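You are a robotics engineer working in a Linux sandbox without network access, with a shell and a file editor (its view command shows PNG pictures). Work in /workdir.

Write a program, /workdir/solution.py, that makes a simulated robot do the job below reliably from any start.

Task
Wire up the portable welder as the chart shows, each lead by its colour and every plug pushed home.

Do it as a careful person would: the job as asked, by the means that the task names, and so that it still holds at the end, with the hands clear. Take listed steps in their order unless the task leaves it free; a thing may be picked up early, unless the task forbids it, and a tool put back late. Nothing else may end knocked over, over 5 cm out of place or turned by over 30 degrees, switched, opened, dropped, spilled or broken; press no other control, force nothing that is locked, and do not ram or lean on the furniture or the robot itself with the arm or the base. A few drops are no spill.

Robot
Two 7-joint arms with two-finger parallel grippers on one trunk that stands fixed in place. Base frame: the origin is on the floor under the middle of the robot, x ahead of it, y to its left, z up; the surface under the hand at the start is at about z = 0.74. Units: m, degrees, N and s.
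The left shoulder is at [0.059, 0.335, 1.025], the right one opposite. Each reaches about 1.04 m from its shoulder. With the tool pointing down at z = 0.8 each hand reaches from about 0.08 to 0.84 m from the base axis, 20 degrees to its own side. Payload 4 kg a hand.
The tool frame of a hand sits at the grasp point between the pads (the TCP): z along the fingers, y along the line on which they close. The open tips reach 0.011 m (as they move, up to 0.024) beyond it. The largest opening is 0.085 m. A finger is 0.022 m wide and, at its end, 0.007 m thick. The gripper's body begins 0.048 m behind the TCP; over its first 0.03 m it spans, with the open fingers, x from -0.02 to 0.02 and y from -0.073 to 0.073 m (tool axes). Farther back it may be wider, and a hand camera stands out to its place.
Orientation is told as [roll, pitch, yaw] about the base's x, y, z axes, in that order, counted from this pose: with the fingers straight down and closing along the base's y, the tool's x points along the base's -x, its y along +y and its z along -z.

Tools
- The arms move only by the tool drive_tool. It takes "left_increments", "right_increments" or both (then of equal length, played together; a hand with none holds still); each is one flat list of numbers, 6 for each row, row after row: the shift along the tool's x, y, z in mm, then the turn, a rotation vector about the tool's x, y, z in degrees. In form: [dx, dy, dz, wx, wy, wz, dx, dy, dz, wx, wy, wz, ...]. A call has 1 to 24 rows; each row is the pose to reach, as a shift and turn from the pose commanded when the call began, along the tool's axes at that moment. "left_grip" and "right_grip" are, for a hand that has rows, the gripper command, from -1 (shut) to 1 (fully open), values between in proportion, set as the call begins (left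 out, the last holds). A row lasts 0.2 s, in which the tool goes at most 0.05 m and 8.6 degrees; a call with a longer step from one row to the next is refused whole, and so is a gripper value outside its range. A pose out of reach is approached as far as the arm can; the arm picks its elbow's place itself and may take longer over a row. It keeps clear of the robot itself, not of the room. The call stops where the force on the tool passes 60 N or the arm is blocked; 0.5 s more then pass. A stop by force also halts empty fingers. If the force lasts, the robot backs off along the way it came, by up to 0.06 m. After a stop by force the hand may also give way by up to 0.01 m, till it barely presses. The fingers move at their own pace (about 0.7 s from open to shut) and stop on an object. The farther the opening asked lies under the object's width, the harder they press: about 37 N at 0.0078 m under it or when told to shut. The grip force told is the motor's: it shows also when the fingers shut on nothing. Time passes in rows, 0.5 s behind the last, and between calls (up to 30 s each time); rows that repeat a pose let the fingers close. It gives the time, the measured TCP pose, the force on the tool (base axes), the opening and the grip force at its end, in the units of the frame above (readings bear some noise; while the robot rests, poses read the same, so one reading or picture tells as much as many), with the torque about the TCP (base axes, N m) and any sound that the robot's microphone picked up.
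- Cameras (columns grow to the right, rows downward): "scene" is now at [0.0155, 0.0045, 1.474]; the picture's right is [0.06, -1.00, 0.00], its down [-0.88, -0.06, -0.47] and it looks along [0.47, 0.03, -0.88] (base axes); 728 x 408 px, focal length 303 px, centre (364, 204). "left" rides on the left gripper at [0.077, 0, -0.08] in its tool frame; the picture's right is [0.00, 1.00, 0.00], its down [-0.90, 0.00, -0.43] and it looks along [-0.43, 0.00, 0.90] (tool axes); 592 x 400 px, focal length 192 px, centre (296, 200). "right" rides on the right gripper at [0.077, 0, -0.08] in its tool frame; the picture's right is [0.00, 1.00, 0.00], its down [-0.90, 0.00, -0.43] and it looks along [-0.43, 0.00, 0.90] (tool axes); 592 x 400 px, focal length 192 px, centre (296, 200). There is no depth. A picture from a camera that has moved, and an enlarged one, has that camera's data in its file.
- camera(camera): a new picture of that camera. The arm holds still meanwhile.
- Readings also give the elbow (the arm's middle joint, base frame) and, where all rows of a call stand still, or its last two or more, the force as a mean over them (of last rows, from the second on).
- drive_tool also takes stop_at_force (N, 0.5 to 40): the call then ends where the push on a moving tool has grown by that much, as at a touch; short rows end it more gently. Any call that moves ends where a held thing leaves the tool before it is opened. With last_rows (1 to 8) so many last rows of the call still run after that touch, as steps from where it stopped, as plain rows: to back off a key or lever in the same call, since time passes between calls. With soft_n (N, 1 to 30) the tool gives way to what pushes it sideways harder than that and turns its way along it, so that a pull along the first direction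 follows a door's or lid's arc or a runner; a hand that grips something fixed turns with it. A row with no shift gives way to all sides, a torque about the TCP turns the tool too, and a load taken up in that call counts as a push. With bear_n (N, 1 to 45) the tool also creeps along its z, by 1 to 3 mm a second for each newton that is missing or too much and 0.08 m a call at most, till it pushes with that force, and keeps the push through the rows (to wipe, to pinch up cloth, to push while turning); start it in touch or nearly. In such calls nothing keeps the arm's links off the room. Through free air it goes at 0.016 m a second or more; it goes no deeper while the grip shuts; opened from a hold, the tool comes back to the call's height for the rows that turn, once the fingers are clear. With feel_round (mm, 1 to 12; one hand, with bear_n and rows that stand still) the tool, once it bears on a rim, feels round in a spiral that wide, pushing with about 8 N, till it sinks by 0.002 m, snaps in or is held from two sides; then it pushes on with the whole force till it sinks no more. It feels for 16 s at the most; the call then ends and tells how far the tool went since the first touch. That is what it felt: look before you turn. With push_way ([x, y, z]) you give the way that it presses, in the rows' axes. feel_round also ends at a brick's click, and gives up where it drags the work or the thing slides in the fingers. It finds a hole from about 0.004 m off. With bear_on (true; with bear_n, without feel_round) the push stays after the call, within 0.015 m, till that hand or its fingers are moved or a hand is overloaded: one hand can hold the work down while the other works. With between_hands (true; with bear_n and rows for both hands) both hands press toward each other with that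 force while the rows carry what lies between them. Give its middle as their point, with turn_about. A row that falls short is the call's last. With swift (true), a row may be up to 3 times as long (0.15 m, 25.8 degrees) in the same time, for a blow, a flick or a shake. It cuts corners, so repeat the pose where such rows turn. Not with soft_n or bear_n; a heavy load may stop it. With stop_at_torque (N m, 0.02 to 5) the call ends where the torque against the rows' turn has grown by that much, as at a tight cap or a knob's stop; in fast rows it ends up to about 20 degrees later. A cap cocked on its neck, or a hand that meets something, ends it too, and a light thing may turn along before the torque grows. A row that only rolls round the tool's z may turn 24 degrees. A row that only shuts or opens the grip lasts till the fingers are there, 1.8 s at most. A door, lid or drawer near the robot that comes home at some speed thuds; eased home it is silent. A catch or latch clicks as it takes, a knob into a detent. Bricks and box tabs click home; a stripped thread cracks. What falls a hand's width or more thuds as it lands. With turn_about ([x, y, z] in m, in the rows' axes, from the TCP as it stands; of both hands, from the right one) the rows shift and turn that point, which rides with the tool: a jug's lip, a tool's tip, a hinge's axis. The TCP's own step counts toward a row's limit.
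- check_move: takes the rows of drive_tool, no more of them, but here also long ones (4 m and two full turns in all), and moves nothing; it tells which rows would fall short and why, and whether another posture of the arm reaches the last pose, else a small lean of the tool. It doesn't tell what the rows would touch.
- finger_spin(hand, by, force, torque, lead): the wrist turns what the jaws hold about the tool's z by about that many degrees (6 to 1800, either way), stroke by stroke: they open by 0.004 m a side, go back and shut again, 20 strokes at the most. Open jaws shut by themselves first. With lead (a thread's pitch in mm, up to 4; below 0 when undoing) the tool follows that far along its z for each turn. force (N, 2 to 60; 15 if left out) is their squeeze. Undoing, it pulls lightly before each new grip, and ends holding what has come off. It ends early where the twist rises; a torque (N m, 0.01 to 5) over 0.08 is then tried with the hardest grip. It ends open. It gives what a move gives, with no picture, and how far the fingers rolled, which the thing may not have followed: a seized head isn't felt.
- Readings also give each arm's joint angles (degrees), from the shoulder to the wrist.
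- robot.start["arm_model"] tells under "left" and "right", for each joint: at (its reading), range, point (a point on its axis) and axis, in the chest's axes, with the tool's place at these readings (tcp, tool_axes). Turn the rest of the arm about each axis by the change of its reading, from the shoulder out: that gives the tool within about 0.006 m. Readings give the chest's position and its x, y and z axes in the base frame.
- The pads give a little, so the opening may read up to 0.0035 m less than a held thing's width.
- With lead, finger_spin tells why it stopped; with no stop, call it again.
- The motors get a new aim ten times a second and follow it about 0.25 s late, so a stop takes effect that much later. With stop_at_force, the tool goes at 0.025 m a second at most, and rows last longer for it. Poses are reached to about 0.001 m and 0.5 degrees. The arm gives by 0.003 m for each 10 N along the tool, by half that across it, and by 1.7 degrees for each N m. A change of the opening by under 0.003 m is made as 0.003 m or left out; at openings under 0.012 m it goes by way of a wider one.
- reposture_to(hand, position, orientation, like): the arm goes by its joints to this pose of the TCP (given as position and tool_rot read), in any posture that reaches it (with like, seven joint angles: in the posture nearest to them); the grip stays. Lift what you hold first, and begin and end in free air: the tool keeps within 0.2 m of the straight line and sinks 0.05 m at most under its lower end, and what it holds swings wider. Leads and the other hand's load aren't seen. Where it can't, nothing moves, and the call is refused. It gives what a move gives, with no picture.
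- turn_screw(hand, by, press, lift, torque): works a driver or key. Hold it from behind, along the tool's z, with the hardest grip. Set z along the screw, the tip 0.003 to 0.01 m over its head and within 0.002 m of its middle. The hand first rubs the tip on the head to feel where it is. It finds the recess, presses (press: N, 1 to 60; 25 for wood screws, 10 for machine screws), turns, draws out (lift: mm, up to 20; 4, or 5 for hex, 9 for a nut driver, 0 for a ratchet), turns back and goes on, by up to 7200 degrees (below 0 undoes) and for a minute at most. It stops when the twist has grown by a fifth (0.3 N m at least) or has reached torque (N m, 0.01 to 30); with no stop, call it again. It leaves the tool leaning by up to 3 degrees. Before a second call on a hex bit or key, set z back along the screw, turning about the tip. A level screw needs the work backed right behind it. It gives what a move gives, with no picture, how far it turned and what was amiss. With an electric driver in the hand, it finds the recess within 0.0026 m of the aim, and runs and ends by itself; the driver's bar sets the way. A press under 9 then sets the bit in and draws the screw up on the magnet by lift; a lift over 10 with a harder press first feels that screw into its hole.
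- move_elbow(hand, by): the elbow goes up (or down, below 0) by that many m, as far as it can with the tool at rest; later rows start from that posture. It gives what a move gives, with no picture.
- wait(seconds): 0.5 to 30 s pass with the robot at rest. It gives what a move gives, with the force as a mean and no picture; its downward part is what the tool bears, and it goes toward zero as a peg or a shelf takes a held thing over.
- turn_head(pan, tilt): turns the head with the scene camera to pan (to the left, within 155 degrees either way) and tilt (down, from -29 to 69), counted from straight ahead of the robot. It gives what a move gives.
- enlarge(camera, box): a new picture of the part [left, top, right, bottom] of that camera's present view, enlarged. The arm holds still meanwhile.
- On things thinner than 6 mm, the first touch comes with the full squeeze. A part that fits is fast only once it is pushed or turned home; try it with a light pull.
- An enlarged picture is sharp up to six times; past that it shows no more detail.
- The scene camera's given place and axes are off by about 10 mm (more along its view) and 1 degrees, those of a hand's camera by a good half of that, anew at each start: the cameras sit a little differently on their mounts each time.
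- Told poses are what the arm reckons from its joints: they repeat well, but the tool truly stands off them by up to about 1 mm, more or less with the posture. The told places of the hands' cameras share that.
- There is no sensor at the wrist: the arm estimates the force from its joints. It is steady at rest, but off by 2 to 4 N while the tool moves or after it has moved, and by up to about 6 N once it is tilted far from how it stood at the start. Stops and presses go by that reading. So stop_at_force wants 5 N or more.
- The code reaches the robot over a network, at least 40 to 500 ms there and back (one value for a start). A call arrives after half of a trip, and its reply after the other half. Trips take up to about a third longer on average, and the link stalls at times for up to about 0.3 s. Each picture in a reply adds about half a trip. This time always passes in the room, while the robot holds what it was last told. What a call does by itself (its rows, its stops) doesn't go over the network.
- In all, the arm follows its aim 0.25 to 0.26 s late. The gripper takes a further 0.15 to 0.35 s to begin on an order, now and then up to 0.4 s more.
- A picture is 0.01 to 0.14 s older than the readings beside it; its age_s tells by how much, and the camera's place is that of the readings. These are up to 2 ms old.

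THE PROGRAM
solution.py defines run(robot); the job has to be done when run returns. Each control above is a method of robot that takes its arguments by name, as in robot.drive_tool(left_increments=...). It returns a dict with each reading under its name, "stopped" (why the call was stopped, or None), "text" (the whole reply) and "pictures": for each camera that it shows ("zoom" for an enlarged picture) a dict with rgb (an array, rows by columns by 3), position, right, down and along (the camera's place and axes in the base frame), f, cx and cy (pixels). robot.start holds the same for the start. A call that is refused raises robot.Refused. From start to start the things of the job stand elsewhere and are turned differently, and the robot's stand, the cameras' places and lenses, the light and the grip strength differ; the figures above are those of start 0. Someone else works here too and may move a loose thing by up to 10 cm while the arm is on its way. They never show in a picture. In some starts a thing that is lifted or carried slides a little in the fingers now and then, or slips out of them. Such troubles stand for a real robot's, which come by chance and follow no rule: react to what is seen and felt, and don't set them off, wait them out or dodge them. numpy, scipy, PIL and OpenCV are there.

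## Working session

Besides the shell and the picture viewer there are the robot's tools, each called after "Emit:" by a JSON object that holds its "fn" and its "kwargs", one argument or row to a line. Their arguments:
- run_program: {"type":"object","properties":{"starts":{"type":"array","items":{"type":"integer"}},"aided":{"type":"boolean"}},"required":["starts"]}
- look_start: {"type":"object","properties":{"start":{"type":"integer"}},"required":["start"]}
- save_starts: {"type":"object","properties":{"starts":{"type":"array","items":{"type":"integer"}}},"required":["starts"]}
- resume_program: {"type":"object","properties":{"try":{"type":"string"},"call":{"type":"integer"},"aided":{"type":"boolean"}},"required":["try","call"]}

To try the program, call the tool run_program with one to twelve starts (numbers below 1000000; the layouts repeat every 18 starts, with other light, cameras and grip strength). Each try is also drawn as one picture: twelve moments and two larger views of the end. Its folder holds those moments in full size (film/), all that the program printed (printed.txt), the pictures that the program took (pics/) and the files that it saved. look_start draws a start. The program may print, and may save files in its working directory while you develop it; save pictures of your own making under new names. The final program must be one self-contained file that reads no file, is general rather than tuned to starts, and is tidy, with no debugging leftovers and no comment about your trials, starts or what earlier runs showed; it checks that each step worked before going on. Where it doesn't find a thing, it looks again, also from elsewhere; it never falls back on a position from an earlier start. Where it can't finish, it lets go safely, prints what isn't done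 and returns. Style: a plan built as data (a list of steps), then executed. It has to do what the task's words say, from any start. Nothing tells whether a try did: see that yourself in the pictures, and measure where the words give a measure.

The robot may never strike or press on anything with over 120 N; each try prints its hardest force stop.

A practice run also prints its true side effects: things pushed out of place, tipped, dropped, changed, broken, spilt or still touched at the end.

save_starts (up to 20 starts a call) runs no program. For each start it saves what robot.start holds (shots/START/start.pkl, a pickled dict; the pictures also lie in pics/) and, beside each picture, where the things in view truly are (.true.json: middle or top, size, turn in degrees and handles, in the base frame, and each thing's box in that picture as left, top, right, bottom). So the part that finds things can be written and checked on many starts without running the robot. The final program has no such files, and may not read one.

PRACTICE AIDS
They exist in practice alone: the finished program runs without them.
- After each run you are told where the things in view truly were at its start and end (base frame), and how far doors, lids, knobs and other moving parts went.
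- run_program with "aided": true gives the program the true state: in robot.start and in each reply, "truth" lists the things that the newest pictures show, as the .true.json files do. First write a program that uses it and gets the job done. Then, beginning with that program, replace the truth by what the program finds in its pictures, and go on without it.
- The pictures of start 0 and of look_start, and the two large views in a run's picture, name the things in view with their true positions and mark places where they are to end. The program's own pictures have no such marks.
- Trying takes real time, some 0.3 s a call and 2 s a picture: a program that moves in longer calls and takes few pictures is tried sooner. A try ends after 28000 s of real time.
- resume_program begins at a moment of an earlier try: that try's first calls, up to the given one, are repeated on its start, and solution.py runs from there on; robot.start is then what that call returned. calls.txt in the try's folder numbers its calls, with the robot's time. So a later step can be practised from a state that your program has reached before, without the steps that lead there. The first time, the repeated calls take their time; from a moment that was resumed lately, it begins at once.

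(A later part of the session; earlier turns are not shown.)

```bash
cd /workdir; python3 -c "
import json,glob
names={}
for f in glob.glob('shots/*/pics/*.true.json'):
    for x in json.load(open(f))['things']:
        names.setdefault(x['name'],x)
for k,v in names.items(): print(v)
"
cat > solution.py <<'EOF'
import numpy as np, pickle
from scipy.spatial.transform import Rotation as Rot
R0=np.diag([-1.,1.,-1.])
def pose(r,h):
    return np.array(r[h+'_position']), Rot.from_euler('xyz',r[h+'_tool_rot'],degrees=True).as_matrix()@R0
def run(robot):
    st=robot.start
    print(st.keys()); print(st.get('truth'))
    print([a for a in dir(robot) if not a.startswith('_')])
    out=[]
    r=robot.enlarge(camera='scene',box=[250,130,490,210]); print(r['text']); print(r.keys()); out.append(r)
    r=robot.enlarge(camera='scene',box=[210,180,520,280]); out.append(r)
    r=robot.enlarge(camera='scene',box=[330,140,420,205]); out.append(r)
    r=robot.enlarge(camera='scene',box=[320,20,490,150]); out.append(r)
    r=robot.enlarge(camera='left',box=[100,80,370,200]); out.append(r)
    r=robot.enlarge(camera='right',box=[330,80,460,180]); out.append(r)
    # right hand down above the green plugs
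    p,R=pose(st,'right')
    d=R.T@(np.array([0.30,-0.12,0.85])-p)*1000
    n=8
    rows=[]
    for i in range(1,n+1): rows+= list(d*i/n)+[0,0,0]
    r=robot.drive_tool(right_increments=[float(x) for x in rows]); print(r['text']); print(r.keys(), r['pictures'].keys()); out.append(r)
    r=robot.camera(camera='right'); print(r['text']); out.append(r)
    r=robot.enlarge(camera='right',box=[196,120,396,260]); out.append(r)
    p,R=pose(r,'right') if 'right_position' in r else pose(out[-3],'right')
    d=R.T@(np.array([0.50,0.0,0.90])-p)*1000
    rows=[]
    for i in range(1,n+1): rows+= list(d*i/n)+[0,0,0]
    r=robot.drive_tool(right_increments=[float(x) for x in rows]); print(r['text']); out.append(r)
    r=robot.enlarge(camera='right',box=[150,80,450,260]); out.append(r)
    r=robot.check_move(right_increments=[0,0,0,0,90,0]); print(r)
    for o in out:
        for c,p in o['pictures'].items(): print(c,{a:(b if a!='rgb' else b.shape) for a,b in p.items()})
EOF
```

```text
{'name': 'yellow lead', 'centre': [0.387, 0.175, 0.743], 'corners': [[0.363, 0.26, 0.742], [0.382, 0.073, 0.747], [0.421, 0.079, 0.747], [0.388, 0.264, 0.742]], 'top_z': 0.747, 'box': [269, 205, 338, 228]}
{'name': 'yellow plug', 'centre': [0.385, 0.051, 0.747], 'size': [0.014, 0.014, 0.048], 'yaw': -161.0, 'tilt': 90, 'foot_top_z': [0.74, 0.754], 'box': [338, 214, 355, 220]}
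{'name': 'blue lead', 'centre': [0.45, -0.218, 0.743], 'corners': [[0.433, -0.303, 0.742], [0.463, -0.305, 0.742], [0.475, -0.118, 0.747], [0.435, -0.116, 0.747]], 'top_z': 0.747, 'box': [405, 188, 472, 205]}
{'name': 'blue plug', 'centre': [0.437, -0.094, 0.747], 'size': [0.014, 0.014, 0.048], 'yaw': -177.0, 'tilt': 90, 'foot_top_z': [0.74, 0.754], 'box': [389, 197, 406, 203]}
{'name': 'red lead', 'centre': [0.465, 0.112, 0.743], 'corners': [[0.45, 0.201, 0.742], [0.445, 0.011, 0.747], [0.485, 0.011, 0.747], [0.479, 0.201, 0.742]], 'top_z': 0.747, 'box': [293, 186, 360, 201]}
{'name': 'red plug', 'centre': [0.445, -0.021, 0.747], 'size': [0.014, 0.014, 0.068], 'yaw': -172.0, 'tilt': 90, 'foot_top_z': [0.74, 0.754], 'box': [360, 195, 384, 200]}
{'name': 'green lead', 'centre': [0.3, -0.24, 0.73], 'corners': [[0.258, -0.313, 0.695], [0.267, -0.321, 0.715], [0.361, -0.162, 0.747], [0.326, -0.142, 0.747]], 'top_z': 0.747, 'box': [418, 223, 485, 266]}
{'name': 'green plug', 'centre': [0.342, -0.114, 0.747], 'size': [0.014, 0.014, 0.068], 'yaw': 150.0, 'tilt': 90, 'foot_top_z': [0.737, 0.757], 'box': [396, 224, 419, 236]}
{'name': 'battery pack', 'centre': [0.59, 0.17, 0.765], 'size': [0.072, 0.11, 0.05], 'yaw': -92.0, 'tilt': 0, 'foot_top_z': [0.74, 0.79], 'box': [294, 136, 322, 173]}
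{'name': 'lens stand', 'centre': [0.581, 0.08, 0.795], 'size': [0.072, 0.112, 0.109], 'yaw': -90.0, 'tilt': 0, 'foot_top_z': [0.74, 0.849], 'box': [324, 124, 350, 176]}
{'name': 'earth block', 'centre': [0.58, -0.347, 0.76], 'size': [0.072, 0.11, 0.04], 'yaw': -89.0, 'tilt': 0, 'foot_top_z': [0.74, 0.78], 'box': [461, 144, 492, 175]}
{'name': 'round tin', 'centre': [0.605, -0.495, 0.748], 'size': [0.044, 0.044, 0.017], 'yaw': -90.0, 'tilt': 0, 'foot_top_z': [0.74, 0.757], 'box': [513, 145, 530, 159]}
{'name': 'stylus stand', 'centre': [0.58, -0.14, 0.797], 'size': [0.072, 0.11, 0.114], 'yaw': -90.0, 'tilt': 0, 'foot_top_z': [0.74, 0.854], 'box': [409, 149, 433, 194]}
{'name': 'portable welder', 'centre': [0.511, 0.017, 0.776], 'size': [0.184, 0.122, 0.072], 'yaw': -91.0, 'tilt': 0, 'foot_top_z': [0.74, 0.812], 'box': [298, 138, 373, 188]}
{'name': 'wiring chart', 'centre': [0.675, 0.031, 0.873], 'size': [0.42, 0.193, 0.265], 'yaw': -89.0, 'tilt': 0, 'foot_top_z': [0.74, 1.005], 'box': [215, 1, 394, 138]}
```

Emit:
{"fn": "run_program", "kwargs": {
  "starts": [0],
  "aided": true
}}

```text
start 0: the program ran to its end; ended at 9 s after 12 calls; force stops 0; side effects: none; picture: runs/003_start0/film.png
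truly, at the start (base frame, m): yellow lead middle [0.295, 0.31, 0.744]; yellow plug middle [0.285, 0.187, 0.747], turned 66.0 degrees; yellow plug middle [0.326, 0.19, 0.747], turned -172.0 degrees; blue lead middle [0.445, -0.263, 0.743]; blue plug middle [0.398, -0.156, 0.747], turned -146.0 degrees; blue plug middle [0.433, -0.137, 0.747], turned -142.0 degrees; red lead middle [0.293, 0.185, 0.743]; red plug middle [0.307, 0.05, 0.747], turned -77.0 degrees; red plug middle [0.346, 0.062, 0.747], turned -2.0 degrees; green lead middle [0.308, -0.245, 0.743]; green plug middle [0.278, -0.114, 0.747], turned -10.0 degrees; green plug middle [0.318, -0.11, 0.747], turned -5.0 degrees; stylus stand middle [0.527, -0.141, 0.797], turned -83.0 degrees; lens stand middle [0.471, 0.169, 0.795], turned -83.0 degrees; battery pack middle [0.455, 0.277, 0.765], turned -84.0 degrees; earth block middle [0.516, -0.248, 0.76], turned -86.0 degrees
truly, at the end (base frame, m): yellow lead middle [0.295, 0.31, 0.744]; yellow plug middle [0.285, 0.187, 0.747], turned 66.0 degrees; yellow plug middle [0.326, 0.19, 0.747], turned -172.0 degrees; blue lead middle [0.445, -0.263, 0.743]; blue plug middle [0.398, -0.156, 0.747], turned -146.0 degrees; blue plug middle [0.433, -0.137, 0.747], turned -142.0 degrees; red lead middle [0.293, 0.185, 0.743]; red plug middle [0.307, 0.05, 0.747], turned -77.0 degrees; red plug middle [0.346, 0.062, 0.747], turned -2.0 degrees; green lead middle [0.308, -0.245, 0.743]; green plug middle [0.278, -0.114, 0.747], turned -10.0 degrees; green plug middle [0.318, -0.11, 0.747], turned -5.0 degrees; portable welder middle [0.486, 0.014, 0.776], turned -93.0 degrees; stylus stand middle [0.527, -0.141, 0.797], turned -83.0 degrees; lens stand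 middle [0.471, 0.169, 0.795], turned -83.0 degrees; wiring chart middle [0.741, -0.065, 0.873], turned -91.0 degrees
ntre': [0.741, -0.065, 0.873], 'size': [0.42, 0.193, 0.265], 'yaw': -91.0, 'tilt': 0, 'foot_top_z': [0.74, 1.005]}], 'pictures': {}}
zoom {'position': array([0.0155, 0.0045, 1.474 ]), 'right': array([ 0.0637, -0.998 ,  0.    ]), 'down': array([-0.8797, -0.0561, -0.4723]), 'along': array([ 0.4713,  0.0301, -0.8814]), 'f': 918.1, 'cx': 345.8, 'cy': 307.1, 'age_s': 0.043, 'rgb': (408, 728, 3)}
zoom {'position': array([0.0155, 0.0045, 1.474 ]), 'right': array([ 0.0637, -0.998 ,  0.    ]), 'down': array([-0.8797, -0.0562, -0.4723]), 'along': array([ 0.4713,  0.0301, -0.8814]), 'f': 710.8, 'cx': 361.7, 'cy': 142.9, 'age_s': 0.046, 'rgb': (408, 728, 3)}
zoom {'position': array([0.0155, 0.0045, 1.474 ]), 'right': array([ 0.0637, -0.998 ,  0.    ]), 'down': array([-0.8797, -0.0562, -0.4723]), 'along': array([ 0.4713,  0.0301, -0.8814]), 'f': 1899.8, 'cx': 295.0, 'cy': 401.7, 'age_s': 0.039, 'rgb': (408, 728, 3)}
zoom {'position': array([0.0155, 0.0045, 1.474 ]), 'right': array([ 0.0637, -0.998 ,  0.    ]), 'down': array([-0.8797, -0.0562, -0.4723]), 'along': array([ 0.4713,  0.0301, -0.8814]), 'f': 949.9, 'cx': 235.3, 'cy': 577.5, 'age_s': 0.019, 'rgb': (408, 728, 3)}
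zoom {'position': array([0.4187, 0.2215, 1.1248]), 'right': array([-2.6e-03,  1.0e+00,  1.0e-04]), 'down': array([0.9024, 0.0023, 0.4309]), 'along': array([ 0.4309,  0.0011, -0.9024]), 'f': 419.9, 'cx': 429.7, 'cy': 331.6, 'age_s': 0.052, 'rgb': (400, 592, 3)}
zoom {'position': array([ 0.447 , -0.1432,  1.1079]), 'right': array([-0.0026,  1.    ,  0.002 ]), 'down': array([0.9026, 0.0015, 0.4304]), 'along': array([ 0.4304,  0.003 , -0.9026]), 'f': 766.1, 'cx': -100.0, 'cy': 480.0, 'age_s': 0.021, 'rgb': (400, 592, 3)}
right {'position': array([ 0.2247, -0.1195,  0.9302]), 'right': array([-0.002 ,  1.    ,  0.0023]), 'down': array([9.028e-01, 8.000e-04, 4.302e-01]), 'along': array([ 0.4302,  0.0029, -0.9028]), 'f': 191.5, 'cx': 296.0, 'cy': 200.0, 'age_s': 0.042, 'rgb': (400, 592, 3)}
zoom {'position': array([ 0.2246, -0.1195,  0.9301]), 'right': array([-0.0022,  1.    ,  0.0021]), 'down': array([0.9028, 0.0011, 0.4302]), 'along': array([ 0.4302,  0.0029, -0.9028]), 'f': 547.2, 'cx': 296.0, 'cy': 228.6, 'age_s': 0.035, 'rgb': (400, 592, 3)}
zoom {'position': array([4.220e-01, 1.000e-04, 9.798e-01]), 'right': array([-0.0023,  1.    ,  0.0019]), 'down': array([0.9025, 0.0012, 0.4306]), 'along': array([ 0.4306,  0.0027, -0.9025]), 'f': 377.9, 'cx': 288.1, 'cy': 259.2, 'age_s': 0.033, 'rgb': (400, 592, 3)}
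```

```bash
cd /workdir; ls -R runs/003_start0; cat runs/003_start0/calls.txt; cut -c1-600 runs/003_start0/printed.txt | head -80; python3 -c "
from PIL import Image
import glob
fs=sorted(glob.glob('runs/003_start0/pics/*.png'))
print(fs)
fs=[f for f in fs if not '/000' in f]
im=Image.new('RGB',(728*2,408*3))
for i,f in enumerate(fs[:6]): im.paste(Image.open(f),((i%2)*728,(i//2)*408))
im.save('v/a.png')
im=Image.new('RGB',(592*2,400*2))
for i,f in enumerate(fs[6:]): im.paste(Image.open(f),((i%2)*592,(i//2)*400))
im.save('v/b.png')
"
```

```text
runs/003_start0:
calls.txt
film
film.png
pics
printed.txt
solution.py

runs/003_start0/film:
00_0s.png
01_0s.png
02_0s.png
03_5s.png
04_5s.png
05_5s.png
06_5s.png
07_5s.png
08_5s.png
09_9s.png
10_9s.png
11_9s.png

runs/003_start0/pics:
000_left.json
000_left.png
000_right.json
000_right.png
000_scene.json
000_scene.png
001_zoom.json
001_zoom.png
002_zoom.json
002_zoom.png
003_zoom.json
003_zoom.png
004_zoom.json
004_zoom.png
005_zoom.json
005_zoom.png
006_zoom.json
006_zoom.png
008_right.json
008_right.png
009_zoom.json
009_zoom.png
012_zoom.json
012_zoom.png
1 0.1 s enlarge
2 0.4 s enlarge
3 0.7 s enlarge
4 0.9 s enlarge
5 1.2 s enlarge
6 1.5 s enlarge
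7 4.6 s drive_tool
8 4.8 s camera
9 5.1 s enlarge
10 8.2 s drive_tool
11 8.4 s enlarge
12 8.6 s check_move
dict_keys(['stopped', 'text', 'time_s', 'left_position', 'left_tool_rot', 'left_ft_force', 'left_wrist_torque', 'left_gripper_width', 'left_grasp_force', 'left_joint angles', 'left_elbow', 'right_position', 'right_tool_rot', 'right_ft_force', 'right_wrist_torque', 'right_gripper_width', 'right_grasp_force', 'right_joint angles', 'right_elbow', 'chest position', 'chest axes', 'head pan, tilt', 'truth', 'pictures', 'arm_model'])
[{'name': 'yellow lead', 'centre': [0.295, 0.31, 0.744], 'corners': [[0.276, 0.396, 0.742], [0.283, 0.208, 0.747], [0.324, 0.212, 0.747], [0.301, 0.398, 0.742]], 'top_z': 0.747}, {'name': 'yellow plug', 'centre': [0.285, 0.187, 0.747], 'size': [0.014, 0.014, 0.048], 'yaw': 66.0, 'tilt': 89, 'foot_top_z': [0.74, 0.754]}, {'name': 'yellow plug', 'centre': [0.326, 0.19, 0.747], 'size': [0.014, 0.014, 0.048], 'yaw': -172.0, 'tilt': 90, 'foot_top_z': [0.74, 0.754]}, {'name': 'blue lead', 'centre': [0.445, -0.263, 0.743], 'corners': [[0.409, -0.175, 0.747], [0.448, -0.35, 0.742], [0.474, -0.347, 0.7
['Refused', 'start']
3.03 times; it has an f, cx and cy of its own
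dict_keys(['stopped', 'text', '3.03 times; it has an f, cx and cy of its own', 'truth', 'pictures'])
time_s: 4.6
left_position: [0.4966, 0.2208, 1.0442]
left_tool_rot: [0.0, 0.0, 0.1]
left_ft_force: [-1.5, -0.9, 0.0]
left_wrist_torque: [0.11, -0.16, 0.09]
left_gripper_width: 0.0853
left_grasp_force: 0.0
left_joint angles: [-10.9, 24.2, -38.0, 81.4, 14.9, 79.4, 152.6]
left_elbow: [0.225, 0.369, 1.41]
right_position: [0.3015, -0.1198, 0.8502]
right_tool_rot: [0.1, 0.0, 0.0]
right_ft_force: [-0.8, -0.1, 0.2]
right_wrist_torque: [0.02, -0.19, 0.05]
right_gripper_width: 0.0853
right_grasp_force: 0.0
right_joint angles: [11.2, 25.3, -38.4, 124.9, 25.6, 37.6, 112.4]
right_elbow: [0.2339, -0.3019, 1.4072]
right joints allow a turn about the tool's z of: [360.0, -110.0]
chest position: [-0.0, -0.0, 1.0246]
chest axes: [[1.0, 0.0, 0.0], [0.0, 1.0, 0.0], [0.0, 0.0, 1.0]]
head pan, tilt: [3.7, 61.8]
dict_keys(['stopped', 'text', 'time_s', 'left_position', 'left_tool_rot', 'left_ft_force', 'left_wrist_torque', 'left_gripper_width', 'left_grasp_force', 'left_joint angles', 'left_elbow', 'right_position', 'right_tool_rot', 'right_ft_force', 'right_wrist_torque', 'right_gripper_width', 'right_grasp_force', 'right_joint angles', 'right_elbow', "right joints allow a turn about the tool's z of", 'chest position', 'chest axes', 'head pan, tilt', 'truth', 'pictures']) dict_keys([])
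taken
time_s: 8.2
left_position: [0.4966, 0.2208, 1.0441]
left_tool_rot: [0.0, 0.0, 0.1]
left_ft_force: [-0.7, -0.4, 1.1]
left_wrist_torque: [0.1, -0.06, 0.07]
left_gripper_width: 0.0853
left_grasp_force: 0.1
left_joint angles: [-10.9, 24.3, -38.0, 81.4, 14.9, 79.4, 152.6]
left_elbow: [0.225, 0.369, 1.41]
right_position: [0.4987, -0.0001, 0.8996]
right_tool_rot: [0.1, 0.0, 0.0]
right_ft_force: [0.4, 1.1, -0.7]
right_wrist_torque: [-0.2, -0.04, 0.08]
right_gripper_width: 0.0853
right_grasp_force: 0.1
right_joint angles: [17.7, 44.8, -36.5, 76.1, 26.8, 67.6, 123.8]
right_elbow: [0.3417, -0.2472, 1.3259]
right joints allow a turn about the tool's z of: [360.0, -70.0]
chest position: [-0.0, -0.0, 1.0246]
chest axes: [[1.0, 0.0, 0.0], [0.0, 1.0, 0.0], [0.0, 0.0, 1.0]]
head pan, tilt: [3.7, 61.8]
{'stopped': None, 'text': 'right hand would fall short: row 1 (row 1: joint 6 at its end (1 is at the shoulder); short by 0.001 m and 52.0 degrees; no clear posture reaches the last pose from here)', 'right hand would fall short': 'row 1 (row 1: joint 6 at its end (1 is at the shoulder); short by 0.001 m and 52.0 degrees; no clear posture reaches the last pose from here)', 'truth': [{'name': 'yellow lead', 'centre': [0.295, 0.31, 0.744], 'corners': [[0.276, 0.396, 0.742], [0.283, 0.208, 0.747], [0.324, 0.212, 0.747], [0.301, 0.398, 0.742]], 'top_z': 0.747}, {'name': 'yellow plug', 'centre': [0
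zoom {'position': array([0.0155, 0.0045, 1.474 ]), 'right': array([ 0.0637, -0.998 ,  0.    ]), 'down': array([-0.8797, -0.0561, -0.4723]), 'along': array([ 0.4713,  0.0301, -0.8814]), 'f': 918.1, 'cx': 345.8, 'cy': 307.1, 'age_s': 0.043, 'rgb': (408, 728, 3)}
zoom {'position': array([0.0155, 0.0045, 1.474 ]), 'right': array([ 0.0637, -0.998 ,  0.    ]), 'down': array([-0.8797, -0.0562, -0.4723]), 'along': array([ 0.4713,  0.0301, -0.8814]), 'f': 710.8, 'cx': 361.7, 'cy': 142.9, 'age_s': 0.046, 'rgb': (408, 728, 3)}
zoom {'position': array([0.0155, 0.0045, 1.474 ]), 'right': array([ 0.0637, -0.998 ,  0.    ]), 'down': array([-0.8797, -0.0562, -0.4723]), 'along': array([ 0.4713,  0.0301, -0.8814]), 'f': 1899.8, 'cx': 295.0, 'cy': 401.7, 'age_s': 0.039, 'rgb': (408, 728, 3)}
zoom {'position': array([0.0155, 0.0045, 1.474 ]), 'right': array([ 0.0637, -0.998 ,  0.    ]), 'down': array([-0.8797, -0.0562, -0.4723]), 'along': array([ 0.4713,  0.0301, -0.8814]), 'f': 949.9, 'cx': 235.3, 'cy': 577.5, 'age_s': 0.019, 'rgb': (408, 728, 3)}
zoom {'position': array([0.4187, 0.2215, 1.1248]), 'right': array([-2.6e-03,  1.0e+00,  1.0e-04]), 'down': array([0.9024, 0.0023, 0.4309]), 'along': array([ 0.4309,  0.0011, -0.9024]), 'f': 419.9, 'cx': 429.7, 'cy': 331.6, 'age_s': 0.052, 'rgb': (400, 592, 3)}
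zoom {'position': array([ 0.447 , -0.1432,  1.1079]), 'right': array([-0.0026,  1.    ,  0.002 ]), 'down': array([0.9026, 0.0015, 0.4304]), 'along': array([ 0.4304,  0.003 , -0.9026]), 'f': 766.1, 'cx': -100.0, 'cy': 480.0, 'age_s': 0.021, 'rgb': (400, 592, 3)}
right {'position': array([ 0.2247, -0.1195,  0.9302]), 'right': array([-0.002 ,  1.    ,  0.0023]), 'down': array([9.028e-01, 8.000e-04, 4.302e-01]), 'along': array([ 0.4302,  0.0029, -0.9028]), 'f': 191.5, 'cx': 296.0, 'cy': 200.0, 'age_s': 0.042, 'rgb': (400, 592, 3)}
zoom {'position': array([ 0.2246, -0.1195,  0.9301]), 'right': array([-0.0022,  1.    ,  0.0021]), 'down': array([0.9028, 0.0011, 0.4302]), 'along': array([ 0.4302,  0.0029, -0.9028]), 'f': 547.2, 'cx': 296.0, 'cy': 228.6, 'age_s': 0.035, 'rgb': (400, 592, 3)}
zoom {'position': array([4.220e-01, 1.000e-04, 9.798e-01]), 'right': array([-0.0023,  1.    ,  0.0019]), 'down': array([0.9025, 0.0012, 0.4306]), 'along': array([ 0.4306,  0.0027, -0.9025]), 'f': 377.9, 'cx': 288.1, 'cy': 259.2, 'age_s': 0.033, 'rgb': (400, 592, 3)}
['runs/003_start0/pics/000_left.png', 'runs/003_start0/pics/000_right.png', 'runs/003_start0/pics/000_scene.png', 'runs/003_start0/pics/001_zoom.png', 'runs/003_start0/pics/002_zoom.png', 'runs/003_start0/pics/003_zoom.png', 'runs/003_start0/pics/004_zoom.png', 'runs/003_start0/pics/005_zoom.png', 'runs/003_start0/pics/006_zoom.png', 'runs/003_start0/pics/008_right.png', 'runs/003_start0/pics/009_zoom.png', 'runs/003_start0/pics/012_zoom.png']
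```

View /workdir/v/a.png

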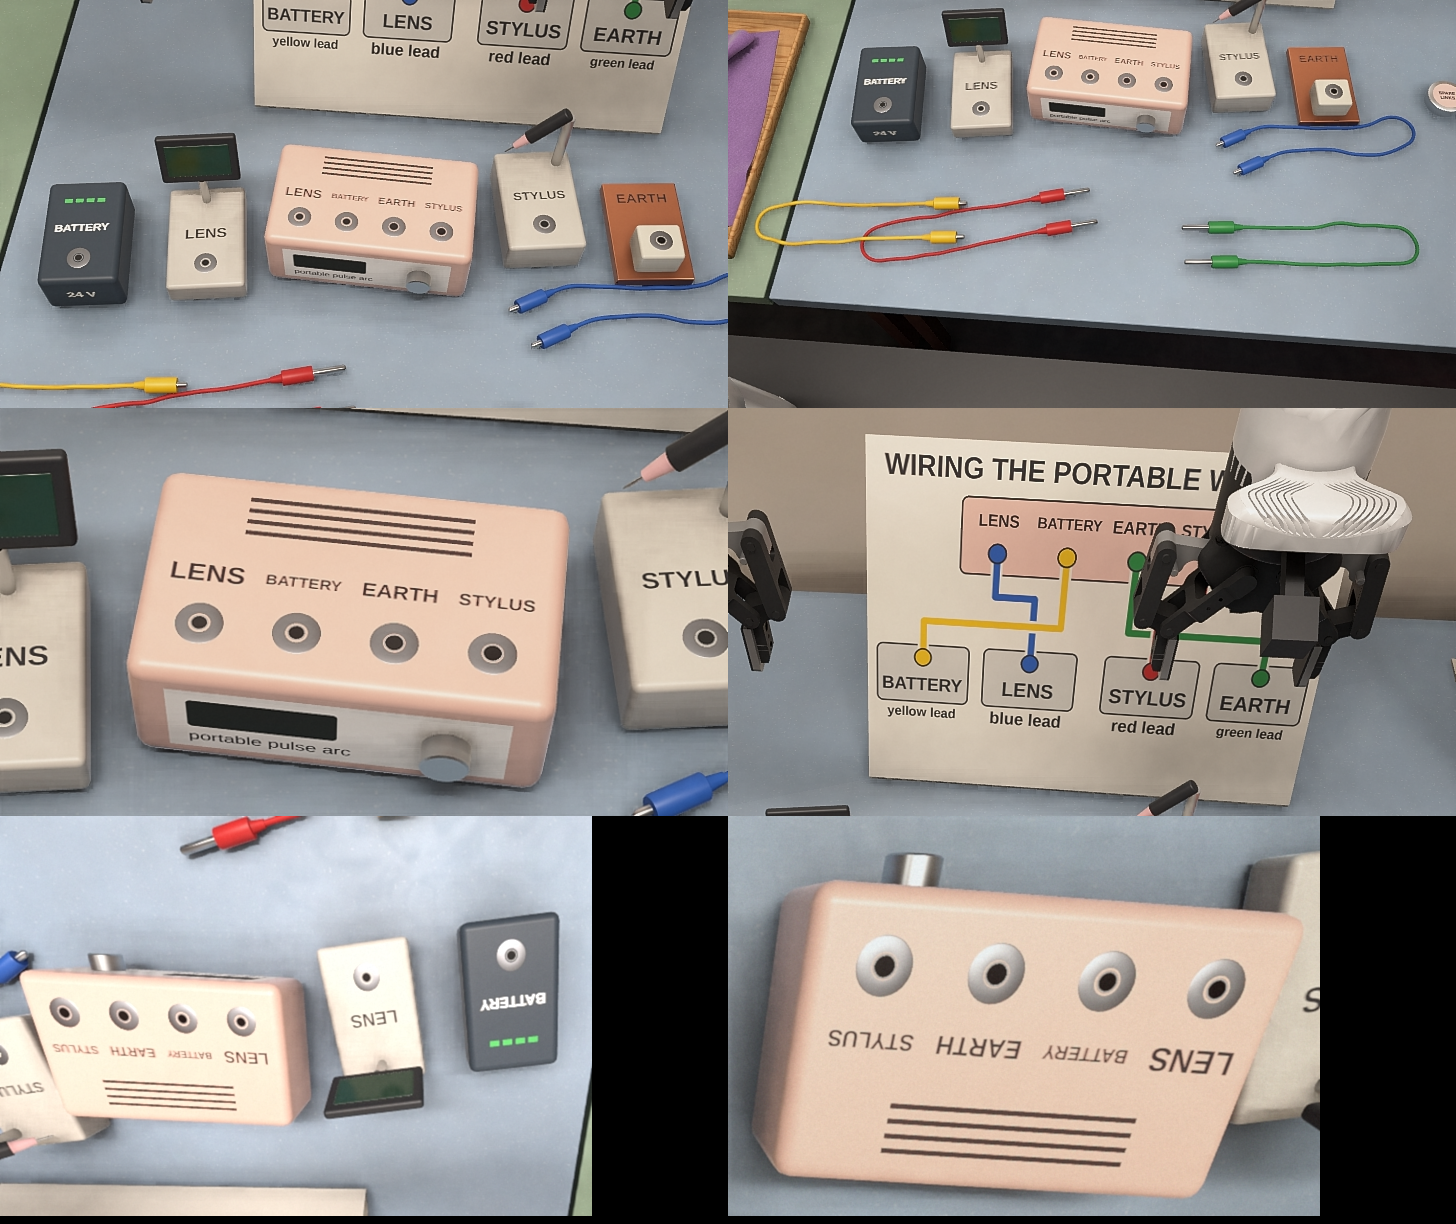

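View /workdir/v/b.png

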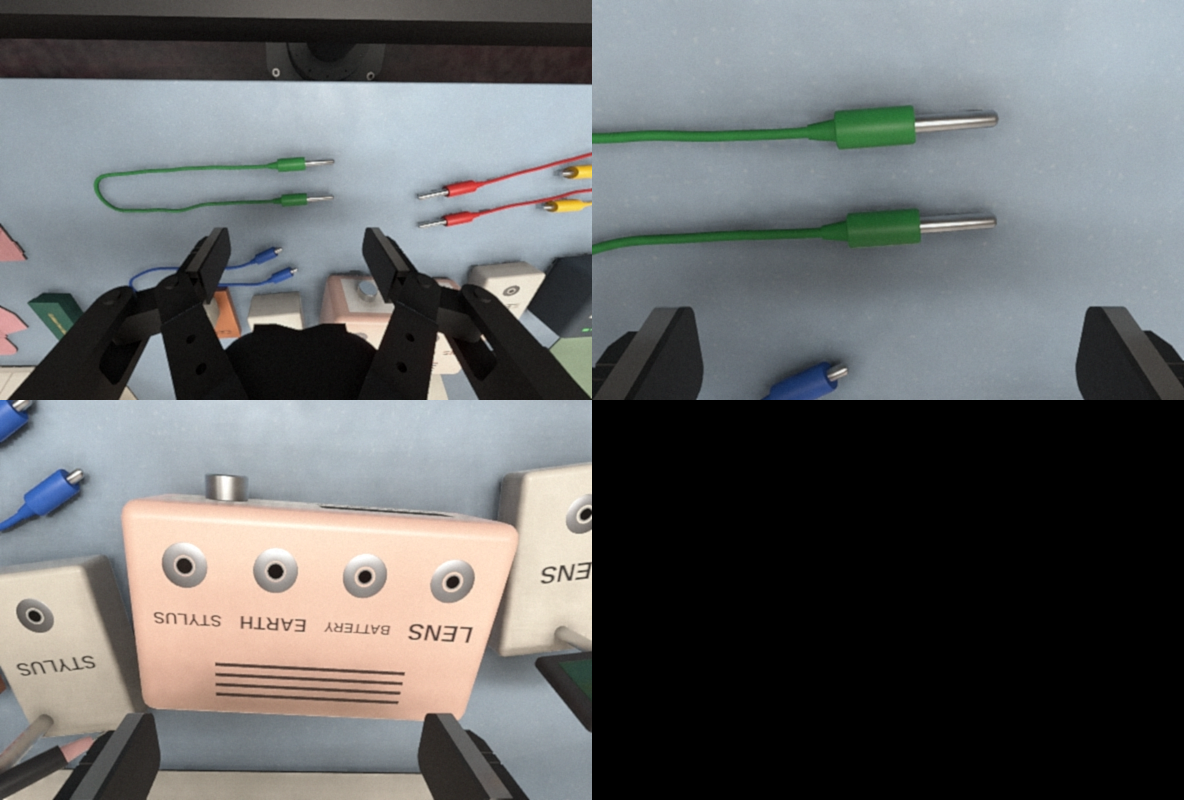

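```bash
mkdir -p /workdir/dev && cd /workdir/dev && cat > kin.py <<'EOF'
import numpy as np
from scipy.spatial.transform import Rotation as Rot
UP=np.array([0.,0.,1.])
def skew(a): return np.array([[0,-a[2],a[1]],[a[2],0,-a[0]],[-a[1],a[0],0]])
class Kin:
    def __init__(s,model,chest):
        s.at=np.radians(model['at']); s.lo,s.hi=np.radians(model['range']).T
        s.pt=np.array(model['point'])+chest; s.ax=np.array(model['axis'],float); s.ax/=np.linalg.norm(s.ax,axis=1)[:,None]
        s.tcp=np.array(model['tcp'])+chest; s.R=Rot.from_matrix(np.array(model['tool_axes']).T).as_matrix()
        s.K=[skew(a) for a in s.ax]; s.K2=[k@k for k in s.K]
    def fk(s,q):
        q=np.atleast_2d(q); n=len(q); R=np.tile(np.eye(3),(n,1,1)); t=np.zeros((n,3)); P=[];A=[]
        for i in range(7):
            P.append(R@s.pt[i]+t); A.append(R@s.ax[i])
            d=(q[:,i]-s.at[i])[:,None,None]
            R=R@(np.eye(3)+np.sin(d)*s.K[i]+(1-np.cos(d))*s.K2[i])
            t=P[-1]-R@s.pt[i]
        return R@s.tcp+t,R@s.R,np.stack(P,1),np.stack(A,1)
    def ik(s,q,p,R,it=40,gain=0.0):
        q=np.array(np.atleast_2d(q))
        for k in range(it):
            x,M,P,A=s.fk(q)
            e=np.concatenate([p-x,0.3*Rot.from_matrix(R@M.transpose(0,2,1)).as_rotvec()],1)
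            J=np.concatenate([np.cross(A,x[:,None]-P),0.3*A],2).transpose(0,2,1)
            Jp=J.transpose(0,2,1)@np.linalg.inv(J@J.transpose(0,2,1)+1e-4*np.eye(6))
            g=np.exp((s.lo-q)/0.25)-np.exp((q-s.hi)/0.25)
            g=g*(gain if k<it-5 else 0)
            dq=(Jp@(e-(J@g[...,None])[...,0])[...,None])[...,0]+g
            dq*=np.minimum(1,0.4/(np.abs(dq).max(1,keepdims=True)+1e-9))
            q=np.clip(q+dq,s.lo,s.hi)
        x,M,P,A=s.fk(q)
        err=np.linalg.norm(p-x,axis=1)+0.3*Rot.from_matrix(R@M.transpose(0,2,1)).magnitude()
        return q,err,P
def grasp_R(az,th):
    a=np.array([np.cos(az),np.sin(az),0]); x=np.cos(th)*a+np.sin(th)*UP; z=np.sin(th)*a-np.cos(th)*UP
    return np.stack([x,np.cross(z,x),z],1)
def insert_R(az,th): return grasp_R(az,th-np.pi/2)
EOF
cat > map1.py <<'EOF'
import pickle,sys
from kin import *
st=pickle.load(open('../shots/0/start.pkl','rb'))
k=Kin(st['arm_model']['left'],np.array(st['chest position']))
print(np.round(k.fk(np.zeros(7))[2][0],3),np.round(k.fk(np.zeros(7))[3][0],2))
rng=np.random.default_rng(0)
def best(p,R):
    q0=np.radians(np.c_[rng.uniform(-90,90,60),rng.uniform(0,70,60),rng.uniform(-90,90,60),rng.uniform(60,130,60),rng.uniform(-90,90,60),rng.uniform(20,90,60),rng.uniform(-170,170,60)])
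    q,e,P=k.ik(q0,p,R,40,0.2)
    m=np.degrees(np.minimum(q-k.lo,k.hi-q).min(1)); ok=(e<2e-3)&(P[:,3,2]>1.05)
    if not ok.any(): return -1,None
    i=np.argmax(np.where(ok,m,-1)); return m[i],np.degrees(q[i]).round()
th=np.radians(45)
azs=range(-180,180,30)
print('az      ',' '.join(f'{a:4d}' for a in azs))
for x in (0.26,0.33,0.40):
  for y in (-0.2,-0.1,0,0.1,0.2):
    print(f'G {x} {y:5}',' '.join(f'{best(np.array([x,y,0.766]),grasp_R(np.radians(a),th))[0]:4.0f}' for a in azs))
for x in (0.43,0.56):
  for y in (-0.25,-0.14,0,0.08,0.18,0.28):
    print(f'I {x} {y:5}',' '.join(f'{best(np.array([x,y,0.84]),insert_R(np.radians(a),th))[0]:4.0f}' for a in azs))
EOF
time python3 map1.py
```

```text
[[0.06  0.33  0.896]
 [0.06  0.335 1.025]
 [0.06  0.342 1.235]
 [0.06  0.335 1.445]
 [0.06  0.329 1.654]
 [0.06  0.329 1.76 ]
 [0.06  0.329 1.927]] [[ 0.  0. -1.]
 [-0.  1.  0.]
 [ 0. -0.  1.]
 [-0.  1.  0.]
 [-0. -0.  1.]
 [-0.  1.  0.]
 [ 0. -0.  1.]]
az       -180 -150 -120  -90  -60  -30    0   30   60   90  120  150
G 0.26  -0.2   31   59   43   25   22   35   56   44    6   -1   -1   -1
G 0.26  -0.1   42   52   29   11    4   16   37   58   33   14    6   19
G 0.26     0   48   40   20   -1   -1   -1   18   39   49   32   20   31
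G 0.26   0.1   46   32   15   -1   -1   -1    0   19   37   45   32   35
G 0.26   0.2   38   29   15   -1   -1   -1   -1    1   18   31   39   37
G 0.33  -0.2   13   54   53   33   26   36   57   47   -1   -1   -1   -1
G 0.33  -0.1   30   57   41   20   10   18   37   59   34    9   -1    6
G 0.33     0   38   53   32   11   -1    0   18   40   52   30   17   21
G 0.33   0.1   39   46   27    7   -1   -1    0   21   41   45   30   27
G 0.33   0.2   39   43   28   10   -1   -1   -1    4   23   39   43   31
G 0.4  -0.2   -1   41   62   43   33   40   60   49   -1   -1   -1   -1
G 0.4  -0.1   14   48   53   31   18   22   40   59   33   -1   -1   -1
G 0.4     0   25   50   45   23    7    6   22   44   52   26   10    9
G 0.4   0.1   30   49   41   20    0   -1    5   25   45   43   26   18
G 0.4   0.2   29   45   41   22    1   -1   -1    9   29   48   38   26
I 0.43 -0.25   69   28   -1   -1   -1   -1   -1   10   64   55   45   52
I 0.43 -0.14   49   56   16   -1   -1   -1   -1   35   63   40   28   31
I 0.43     0   24   46   46   18   -1   -1   13   40   51   28   12    9
I 0.43  0.08   11   31   52   32   14    8   18   39   47   25    6   -1
I 0.43  0.18   -1   15   36   47   28   18   21   36   47   26    6   -1
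I 0.43  0.28   -1    1   22   42   39   25   22   31   50   32   11   -1
I 0.56 -0.25   57   -1   -1   -1   -1   -1   -1   -1   19   65   62   65
I 0.56 -0.14   61   53   -1   -1   -1   -1   -1   -1   46   64   47   46
I 0.56     0   37   58   41   -1   -1   -1   -1    8   50   54   34   27
I 0.56  0.08   26   46   55   20   -1   -1   -1   12   47   51   30   20
I 0.56  0.18   16   32   54   38    8   -1   -1   11   41   52   29   15
I 0.56  0.28   10   21   42   51   22   -1   -1    7   33   57   34   15
real	0m6.033s
user	0m6.079s
sys	0m0.060s
```

View /workdir/runs/003_start0/film.png

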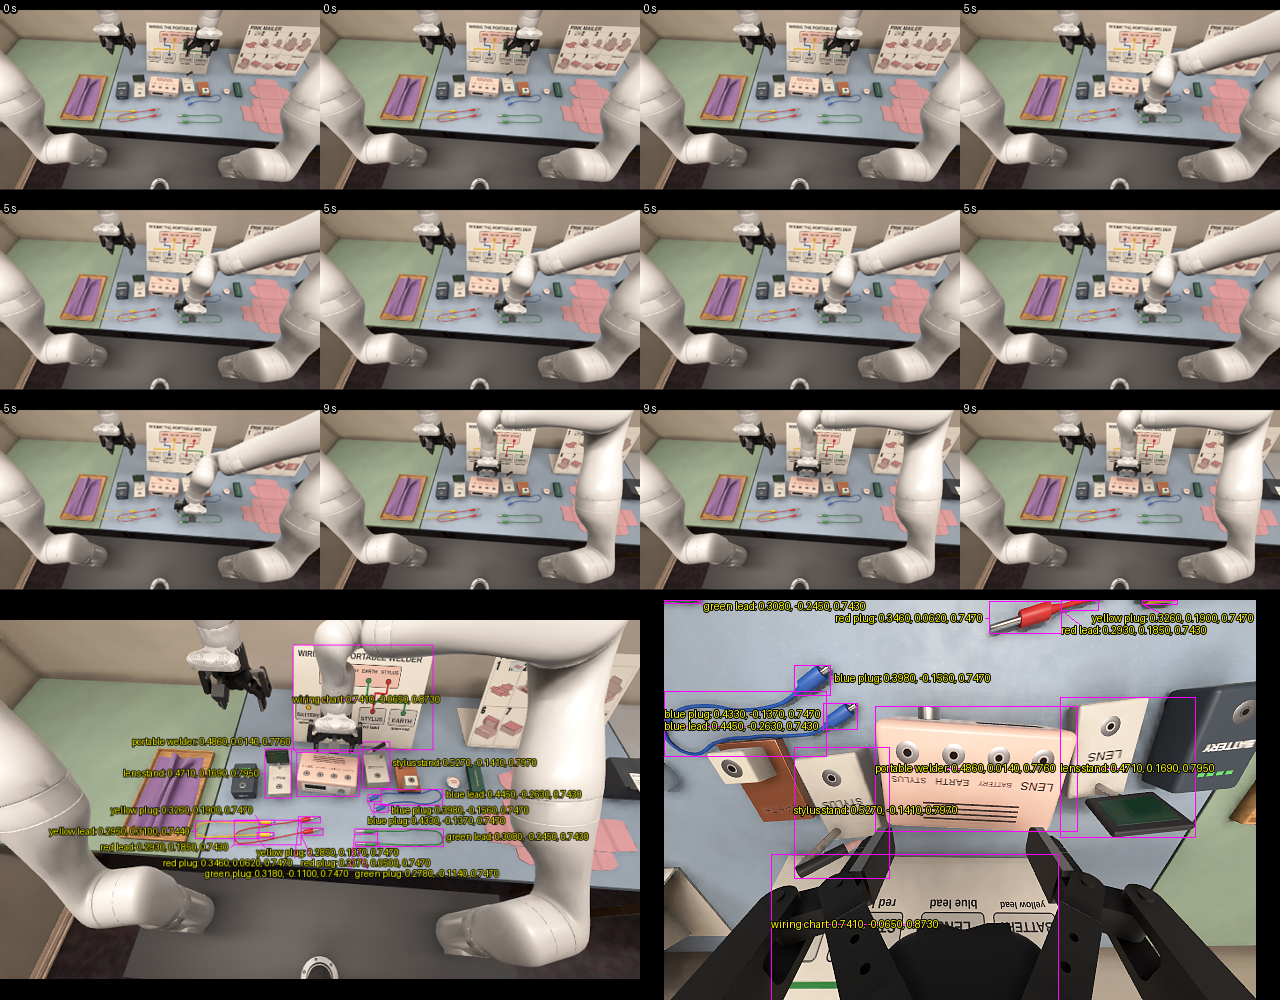

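```bash
cd /workdir/dev && cat > base.py <<'EOF'
import cv2, pickle
R0=np.diag([-1.,1.,-1.])
class Hand:
    def __init__(s,robot,name,log):
        s.robot=robot; s.name=name; s.log=log
        s.kin=Kin(robot.start['arm_model'][name],np.array(robot.start['chest position']))
    @property
    def r(s): return s.log['r']
    @property
    def p(s): return np.array(s.r[s.name+'_position'])
    @property
    def R(s): return Rot.from_euler('xyz',s.r[s.name+'_tool_rot'],degrees=True).as_matrix()@R0
    @property
    def q(s): return np.radians(s.r[s.name+'_joint angles'])
    def show(s,tag=''):
        n=s.name; r=s.r
        print(tag,n[0],'t',r['time_s'],'p',r[n+'_position'],'F',r[n+'_ft_force'],'T',r[n+'_wrist_torque'],'w',r[n+'_gripper_width'],'g',r[n+'_grasp_force'],'q',np.round(r[n+'_joint angles']).astype(int).tolist(),'stop',r['stopped'],[l for l in r['text'].split('\n') if not l.startswith(('left_','right_','chest','head','time_s','left joints','right joints'))])
    def go(s,p,R=None,grip=None,step=0.03,turn=7.,hold=0,**kw):
        R=s.R if R is None else R
        while True:
            p0,Ra=s.p,s.R
            d=Ra.T@(np.array(p)-p0); w=np.degrees(Rot.from_matrix(Ra.T@R).as_rotvec())
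            n=max(1,int(np.ceil(max(np.linalg.norm(d)/step,np.linalg.norm(w)/turn))))
            rows=[np.r_[d*1000,w]*(i/n) for i in range(1,min(n,24)+1)]
            rows=(rows+[rows[-1]]*hold)[:24]
            a={s.name+'_increments':[float(v) for v in np.ravel(rows)]}
            if grip is not None: a[s.name+'_grip']=float(np.clip(grip/0.085*2-1,-1,1))
            s.log['r']=s.robot.drive_tool(**a,**kw)
            if n<=24 or s.r['stopped']: return s.r
    def posture(s,p,R,like=None):
        a=dict(hand=s.name,position=[float(v) for v in p],orientation=[float(v) for v in Rot.from_matrix(R@R0.T).as_euler('xyz',degrees=True)])
        if like is not None: a['like']=[float(v) for v in np.degrees(like)]
        s.log['r']=s.robot.reposture_to(**a)
SHOTS=[]
def shot(robot,cam,log,box=None,tag=''):
    r=robot.camera(camera=cam) if box is None else robot.enlarge(camera=cam,box=[float(b) for b in box])
    p=dict(list(r['pictures'].values())[0]); p['cam']=cam; p['tag']=tag; p['r']={k:v for k,v in log['r'].items() if k not in('pictures','arm_model')}; p['truth']=r.get('truth')
    SHOTS.append(p); return p
def proj(p,X):
    d=np.asarray(X)-p['position']; z=d@p['along']
    return np.stack([p['cx']+p['f']*(d@p['right'])/z,p['cy']+p['f']*(d@p['down'])/z],-1)
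def zoom(robot,cam,log,X,k,tag=''):
    st=robot.start['pictures'][cam]; p=dict(st)
    if cam!='scene':
        def pose(r): return np.array(r[cam+'_position']),Rot.from_euler('xyz',r[cam+'_tool_rot'],degrees=True).as_matrix()@R0
        p0,Ra=pose(robot.start); p1,Rb=pose(log['r']); M=Rb@Ra.T
        p['position']=p1+M@(st['position']-p0)
        for a in('right','down','along'): p[a]=M@st[a]
    H,W=st['rgb'].shape[:2]; u,v=proj(p,X); w,h=W/k/2,H/k/2
    u=np.clip(u,w,W-w); v=np.clip(v,h,H-h)
    return shot(robot,cam,log,[u-w,v-h,u+w,v+h],tag)
def dump(): pickle.dump(SHOTS,open('shots.pkl','wb'))
D=np.radians
EOF
cat > e1.py <<'EOF'
def run(robot):
    log={'r':robot.start}; L=Hand(robot,'left',log); Rr=Hand(robot,'right',log)
    import os; print(os.getcwd())
    W=np.array([0.46,0.014,0.812])
    Rr.go([0.45,-0.38,1.08]); L.go([0.45,0.38,1.08]); L.show(); Rr.show()
    for y in (0.17,-0.17): zoom(robot,'scene',log,[0.42,y,0.77],3,'sc')
    for H,sg in ((L,1),(Rr,-1)):
        for az,tilt,off in ((180,0,(0.02,0,0.17)),(-130,0,(0.02,0,0.17)),(-90,0,(0.0,0,0.17)),(-120,-45,(0,0,0.12)),(-170,-45,(0,0,0.12)),(-120,25,(-0.06,0,0.15))):
            H.go(W+off,grasp_R(D(az*sg),D(tilt))); H.show(f'{az} {tilt}')
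            zoom(robot,H.name,log,W,1.5,'cal')
        H.go(W+(0.0,0,0.05),grasp_R(D(180),0)); H.show()
        zoom(robot,H.name,log,W,6,'close')
        H.go(W+(0.0,0,0.2)); H.go([0.45,0.38*sg,1.08]); H.show()
    dump()
EOF
cat kin.py base.py e1.py > ../solution.py
cat > mont.py <<'EOF'
import sys,glob,pickle
from PIL import Image,ImageDraw
import numpy as np
def mont(ims,out='/workdir/v/a.png',cols=3,scale=1.0,tags=None):
    ims=[Image.fromarray(i) if isinstance(i,np.ndarray) else i for i in ims]
    ims=[i.resize((int(i.width*scale),int(i.height*scale)),Image.LANCZOS) for i in ims]
    w=max(i.width for i in ims);h=max(i.height for i in ims)
    im=Image.new('RGB',(w*min(cols,len(ims)),h*((len(ims)+cols-1)//cols)))
    for k,i in enumerate(ims):
        im.paste(i,((k%cols)*w,(k//cols)*h))
        if tags: ImageDraw.Draw(im).text(((k%cols)*w+3,(k//cols)*h+3),str(tags[k]),fill=(255,255,0),stroke_width=1,stroke_fill=(0,0,0))
    im.save(out)
if __name__=='__main__':
    d=glob.glob(f'/workdir/runs/{sys.argv[1]}*')[0]
    fs=sorted(f for f in glob.glob(d+'/pics/*.png') if '/000_' not in f)
    if len(sys.argv)>4: fs=[f for f in fs if any((int(a.split('-')[0])<=int(f.split('/')[-1].split('_')[0])<=int(a.split('-')[-1])) for a in sys.argv[4].split(','))]
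    mont([Image.open(f) for f in fs],cols=int(sys.argv[2]),scale=float(sys.argv[3]),tags=[f.split('/')[-1][:-4] for f in fs])
EOF
```

```text
(no output)
```

Emit:
{"fn": "run_program", "kwargs": {
  "starts": [0]
}}

```text
start 0: the program ran to its end; ended at 58 s after 36 calls; force stops 0; side effects: none; picture: runs/004_start0/film.png
truly, at the start (base frame, m): yellow lead middle [0.295, 0.31, 0.744]; yellow plug middle [0.285, 0.187, 0.747], turned 66.0 degrees; yellow plug middle [0.326, 0.19, 0.747], turned -172.0 degrees; blue lead middle [0.445, -0.263, 0.743]; blue plug middle [0.398, -0.156, 0.747], turned -146.0 degrees; blue plug middle [0.433, -0.137, 0.747], turned -142.0 degrees; red lead middle [0.293, 0.185, 0.743]; red plug middle [0.307, 0.05, 0.747], turned -77.0 degrees; red plug middle [0.346, 0.062, 0.747], turned -2.0 degrees; green lead middle [0.308, -0.245, 0.743]; green plug middle [0.278, -0.114, 0.747], turned -10.0 degrees; green plug middle [0.318, -0.11, 0.747], turned -5.0 degrees; stylus stand middle [0.527, -0.141, 0.797], turned -83.0 degrees; lens stand middle [0.471, 0.169, 0.795], turned -83.0 degrees; battery pack middle [0.455, 0.277, 0.765], turned -84.0 degrees; earth block middle [0.516, -0.248, 0.76], turned -86.0 degrees
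truly, at the end (base frame, m): yellow lead middle [0.295, 0.31, 0.744]; yellow plug middle [0.285, 0.187, 0.747], turned 66.0 degrees; yellow plug middle [0.326, 0.19, 0.747], turned -172.0 degrees; blue lead middle [0.445, -0.263, 0.743]; blue plug middle [0.398, -0.156, 0.747], turned -146.0 degrees; blue plug middle [0.433, -0.137, 0.747], turned -142.0 degrees; red lead middle [0.293, 0.185, 0.743]; red plug middle [0.307, 0.05, 0.747], turned -77.0 degrees; red plug middle [0.346, 0.062, 0.747], turned -2.0 degrees; green lead middle [0.308, -0.245, 0.743]; green plug middle [0.278, -0.114, 0.747], turned -10.0 degrees; green plug middle [0.318, -0.11, 0.747], turned -5.0 degrees; battery pack middle [0.455, 0.277, 0.765], turned -84.0 degrees; round tin middle [0.505, -0.395, 0.748], turned -90.0 degrees; green box middle [0.525, -0.47, 0.749], turned -2.0 degrees; purple cloth middle [0.409, 0.519, 0.753], its own corners [[0.283, 0.609, 0.746], [0.282, 0.423, 0.748], [0.553, 0.45, 0.746], [0.546, 0.606, 0.746]], 64% lying open
853 g 0.1 q [-42, 16, -46, 86, 12, 82, 176] stop None []
 r t 4.3 p [0.4501, -0.3803, 1.0803] F [-0.3, 1.7, 1.4] T [-0.24, -0.01, 0.02] w 0.0853 g 0.1 q [-42, 16, -47, 86, 12, 83, 175] stop None []
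180 0 l t 8.3 p [0.4805, 0.0135, 0.9796] F [-1.0, 0.1, -0.2] T [-0.19, -0.05, 0.01] w 0.0853 g 0.1 q [15, 39, -42, 73, 26, 77, 124] stop None []
-130 0 l t 10.9 p [0.48, 0.0142, 0.9833] F [-0.8, -0.4, -0.5] T [-0.24, 0.0, -0.11] w 0.0853 g 0.0 q [20, 36, -30, 73, 18, 76, 80] stop None []
-90 0 l t 13.0 p [0.46, 0.0142, 0.9819] F [0.2, -0.1, -0.5] T [0.04, 0.13, -0.01] w 0.0853 g 0.0 q [26, 32, -21, 78, 11, 72, 43] stop None []
-120 -45 l t 16.3 p [0.4602, 0.0153, 0.9305] F [-1.5, -2.8, 0.2] T [0.23, 0.13, 0.28] w 0.0853 g 0.1 q [54, 48, -12, 73, 45, 91, 44] stop None []
-170 -45 l t 19.7 p [0.4603, 0.0127, 0.9332] F [-1.8, -1.9, -1.3] T [-0.02, 0.15, 0.35] w 0.0853 g 0.1 q [50, 30, -18, 111, 73, 55, 52] stop None []
-120 25 l t 23.2 p [0.3996, 0.0141, 0.9615] F [0.2, -0.3, -0.8] T [-0.07, 0.02, 0.02] w 0.0853 g 0.1 q [0, 32, -41, 94, -5, 58, 87] stop None []
 l t 26.1 p [0.4595, 0.0144, 0.8619] F [-0.5, -1.2, 0.0] T [0.0, 0.0, 0.12] w 0.0853 g 0.0 q [16, 44, -39, 88, 30, 59, 117] stop None []
 l t 31.7 p [0.4505, 0.3809, 1.08] F [-1.2, -1.0, -2.1] T [-0.05, -0.19, 0.03] w 0.0853 g 0.0 q [-42, 16, -45, 86, 11, 83, 176] stop None []
180 0 r t 35.4 p [0.4791, 0.0143, 0.9813] F [0.0, -0.7, 0.8] T [0.11, -0.01, -0.06] w 0.0853 g 0.0 q [18, 41, -42, 69, 26, 79, 122] stop None []
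-130 0 r t 37.9 p [0.48, 0.0142, 0.9819] F [-0.7, 0.9, 1.0] T [-0.03, -0.11, 0.05] w 0.0853 g 0.1 q [24, 38, -30, 69, 18, 78, 78] stop None []
-90 0 r t 40.0 p [0.4601, 0.0135, 0.9821] F [0.8, 0.1, -0.4] T [0.05, 0.11, -0.03] w 0.0853 g 0.1 q [29, 34, -21, 73, 12, 74, 40] stop None []
-120 -45 r t 42.8 p [0.4611, 0.0145, 0.9324] F [-0.2, 2.6, -0.9] T [-0.39, -0.07, 0.05] w 0.0853 g 0.1 q [56, 52, -11, 65, 44, 94, 46] stop None []
-170 -45 r t 45.4 p [0.4596, 0.0136, 0.9319] F [1.9, -0.2, -0.4] T [0.13, 0.12, 0.02] w 0.0853 g 0.0 q [52, 32, -17, 107, 71, 57, 54] stop None []
-120 25 r t 49.1 p [0.3995, 0.0147, 0.9615] F [0.1, -0.2, 0.9] T [-0.01, -0.17, 0.02] w 0.0853 g 0.1 q [4, 34, -41, 91, -4, 58, 83] stop None []
 r t 52.1 p [0.4601, 0.013, 0.8619] F [-0.6, 1.9, -0.2] T [-0.29, -0.16, 0.15] w 0.0853 g 0.1 q [19, 46, -39, 83, 31, 62, 116] stop None []
 r t 57.8 p [0.4495, -0.3808, 1.0798] F [0.3, 0.8, -0.3] T [-0.12, 0.16, -0.05] w 0.0853 g 0.0 q [-42, 16, -46, 86, 12, 82, 176] stop None []
```

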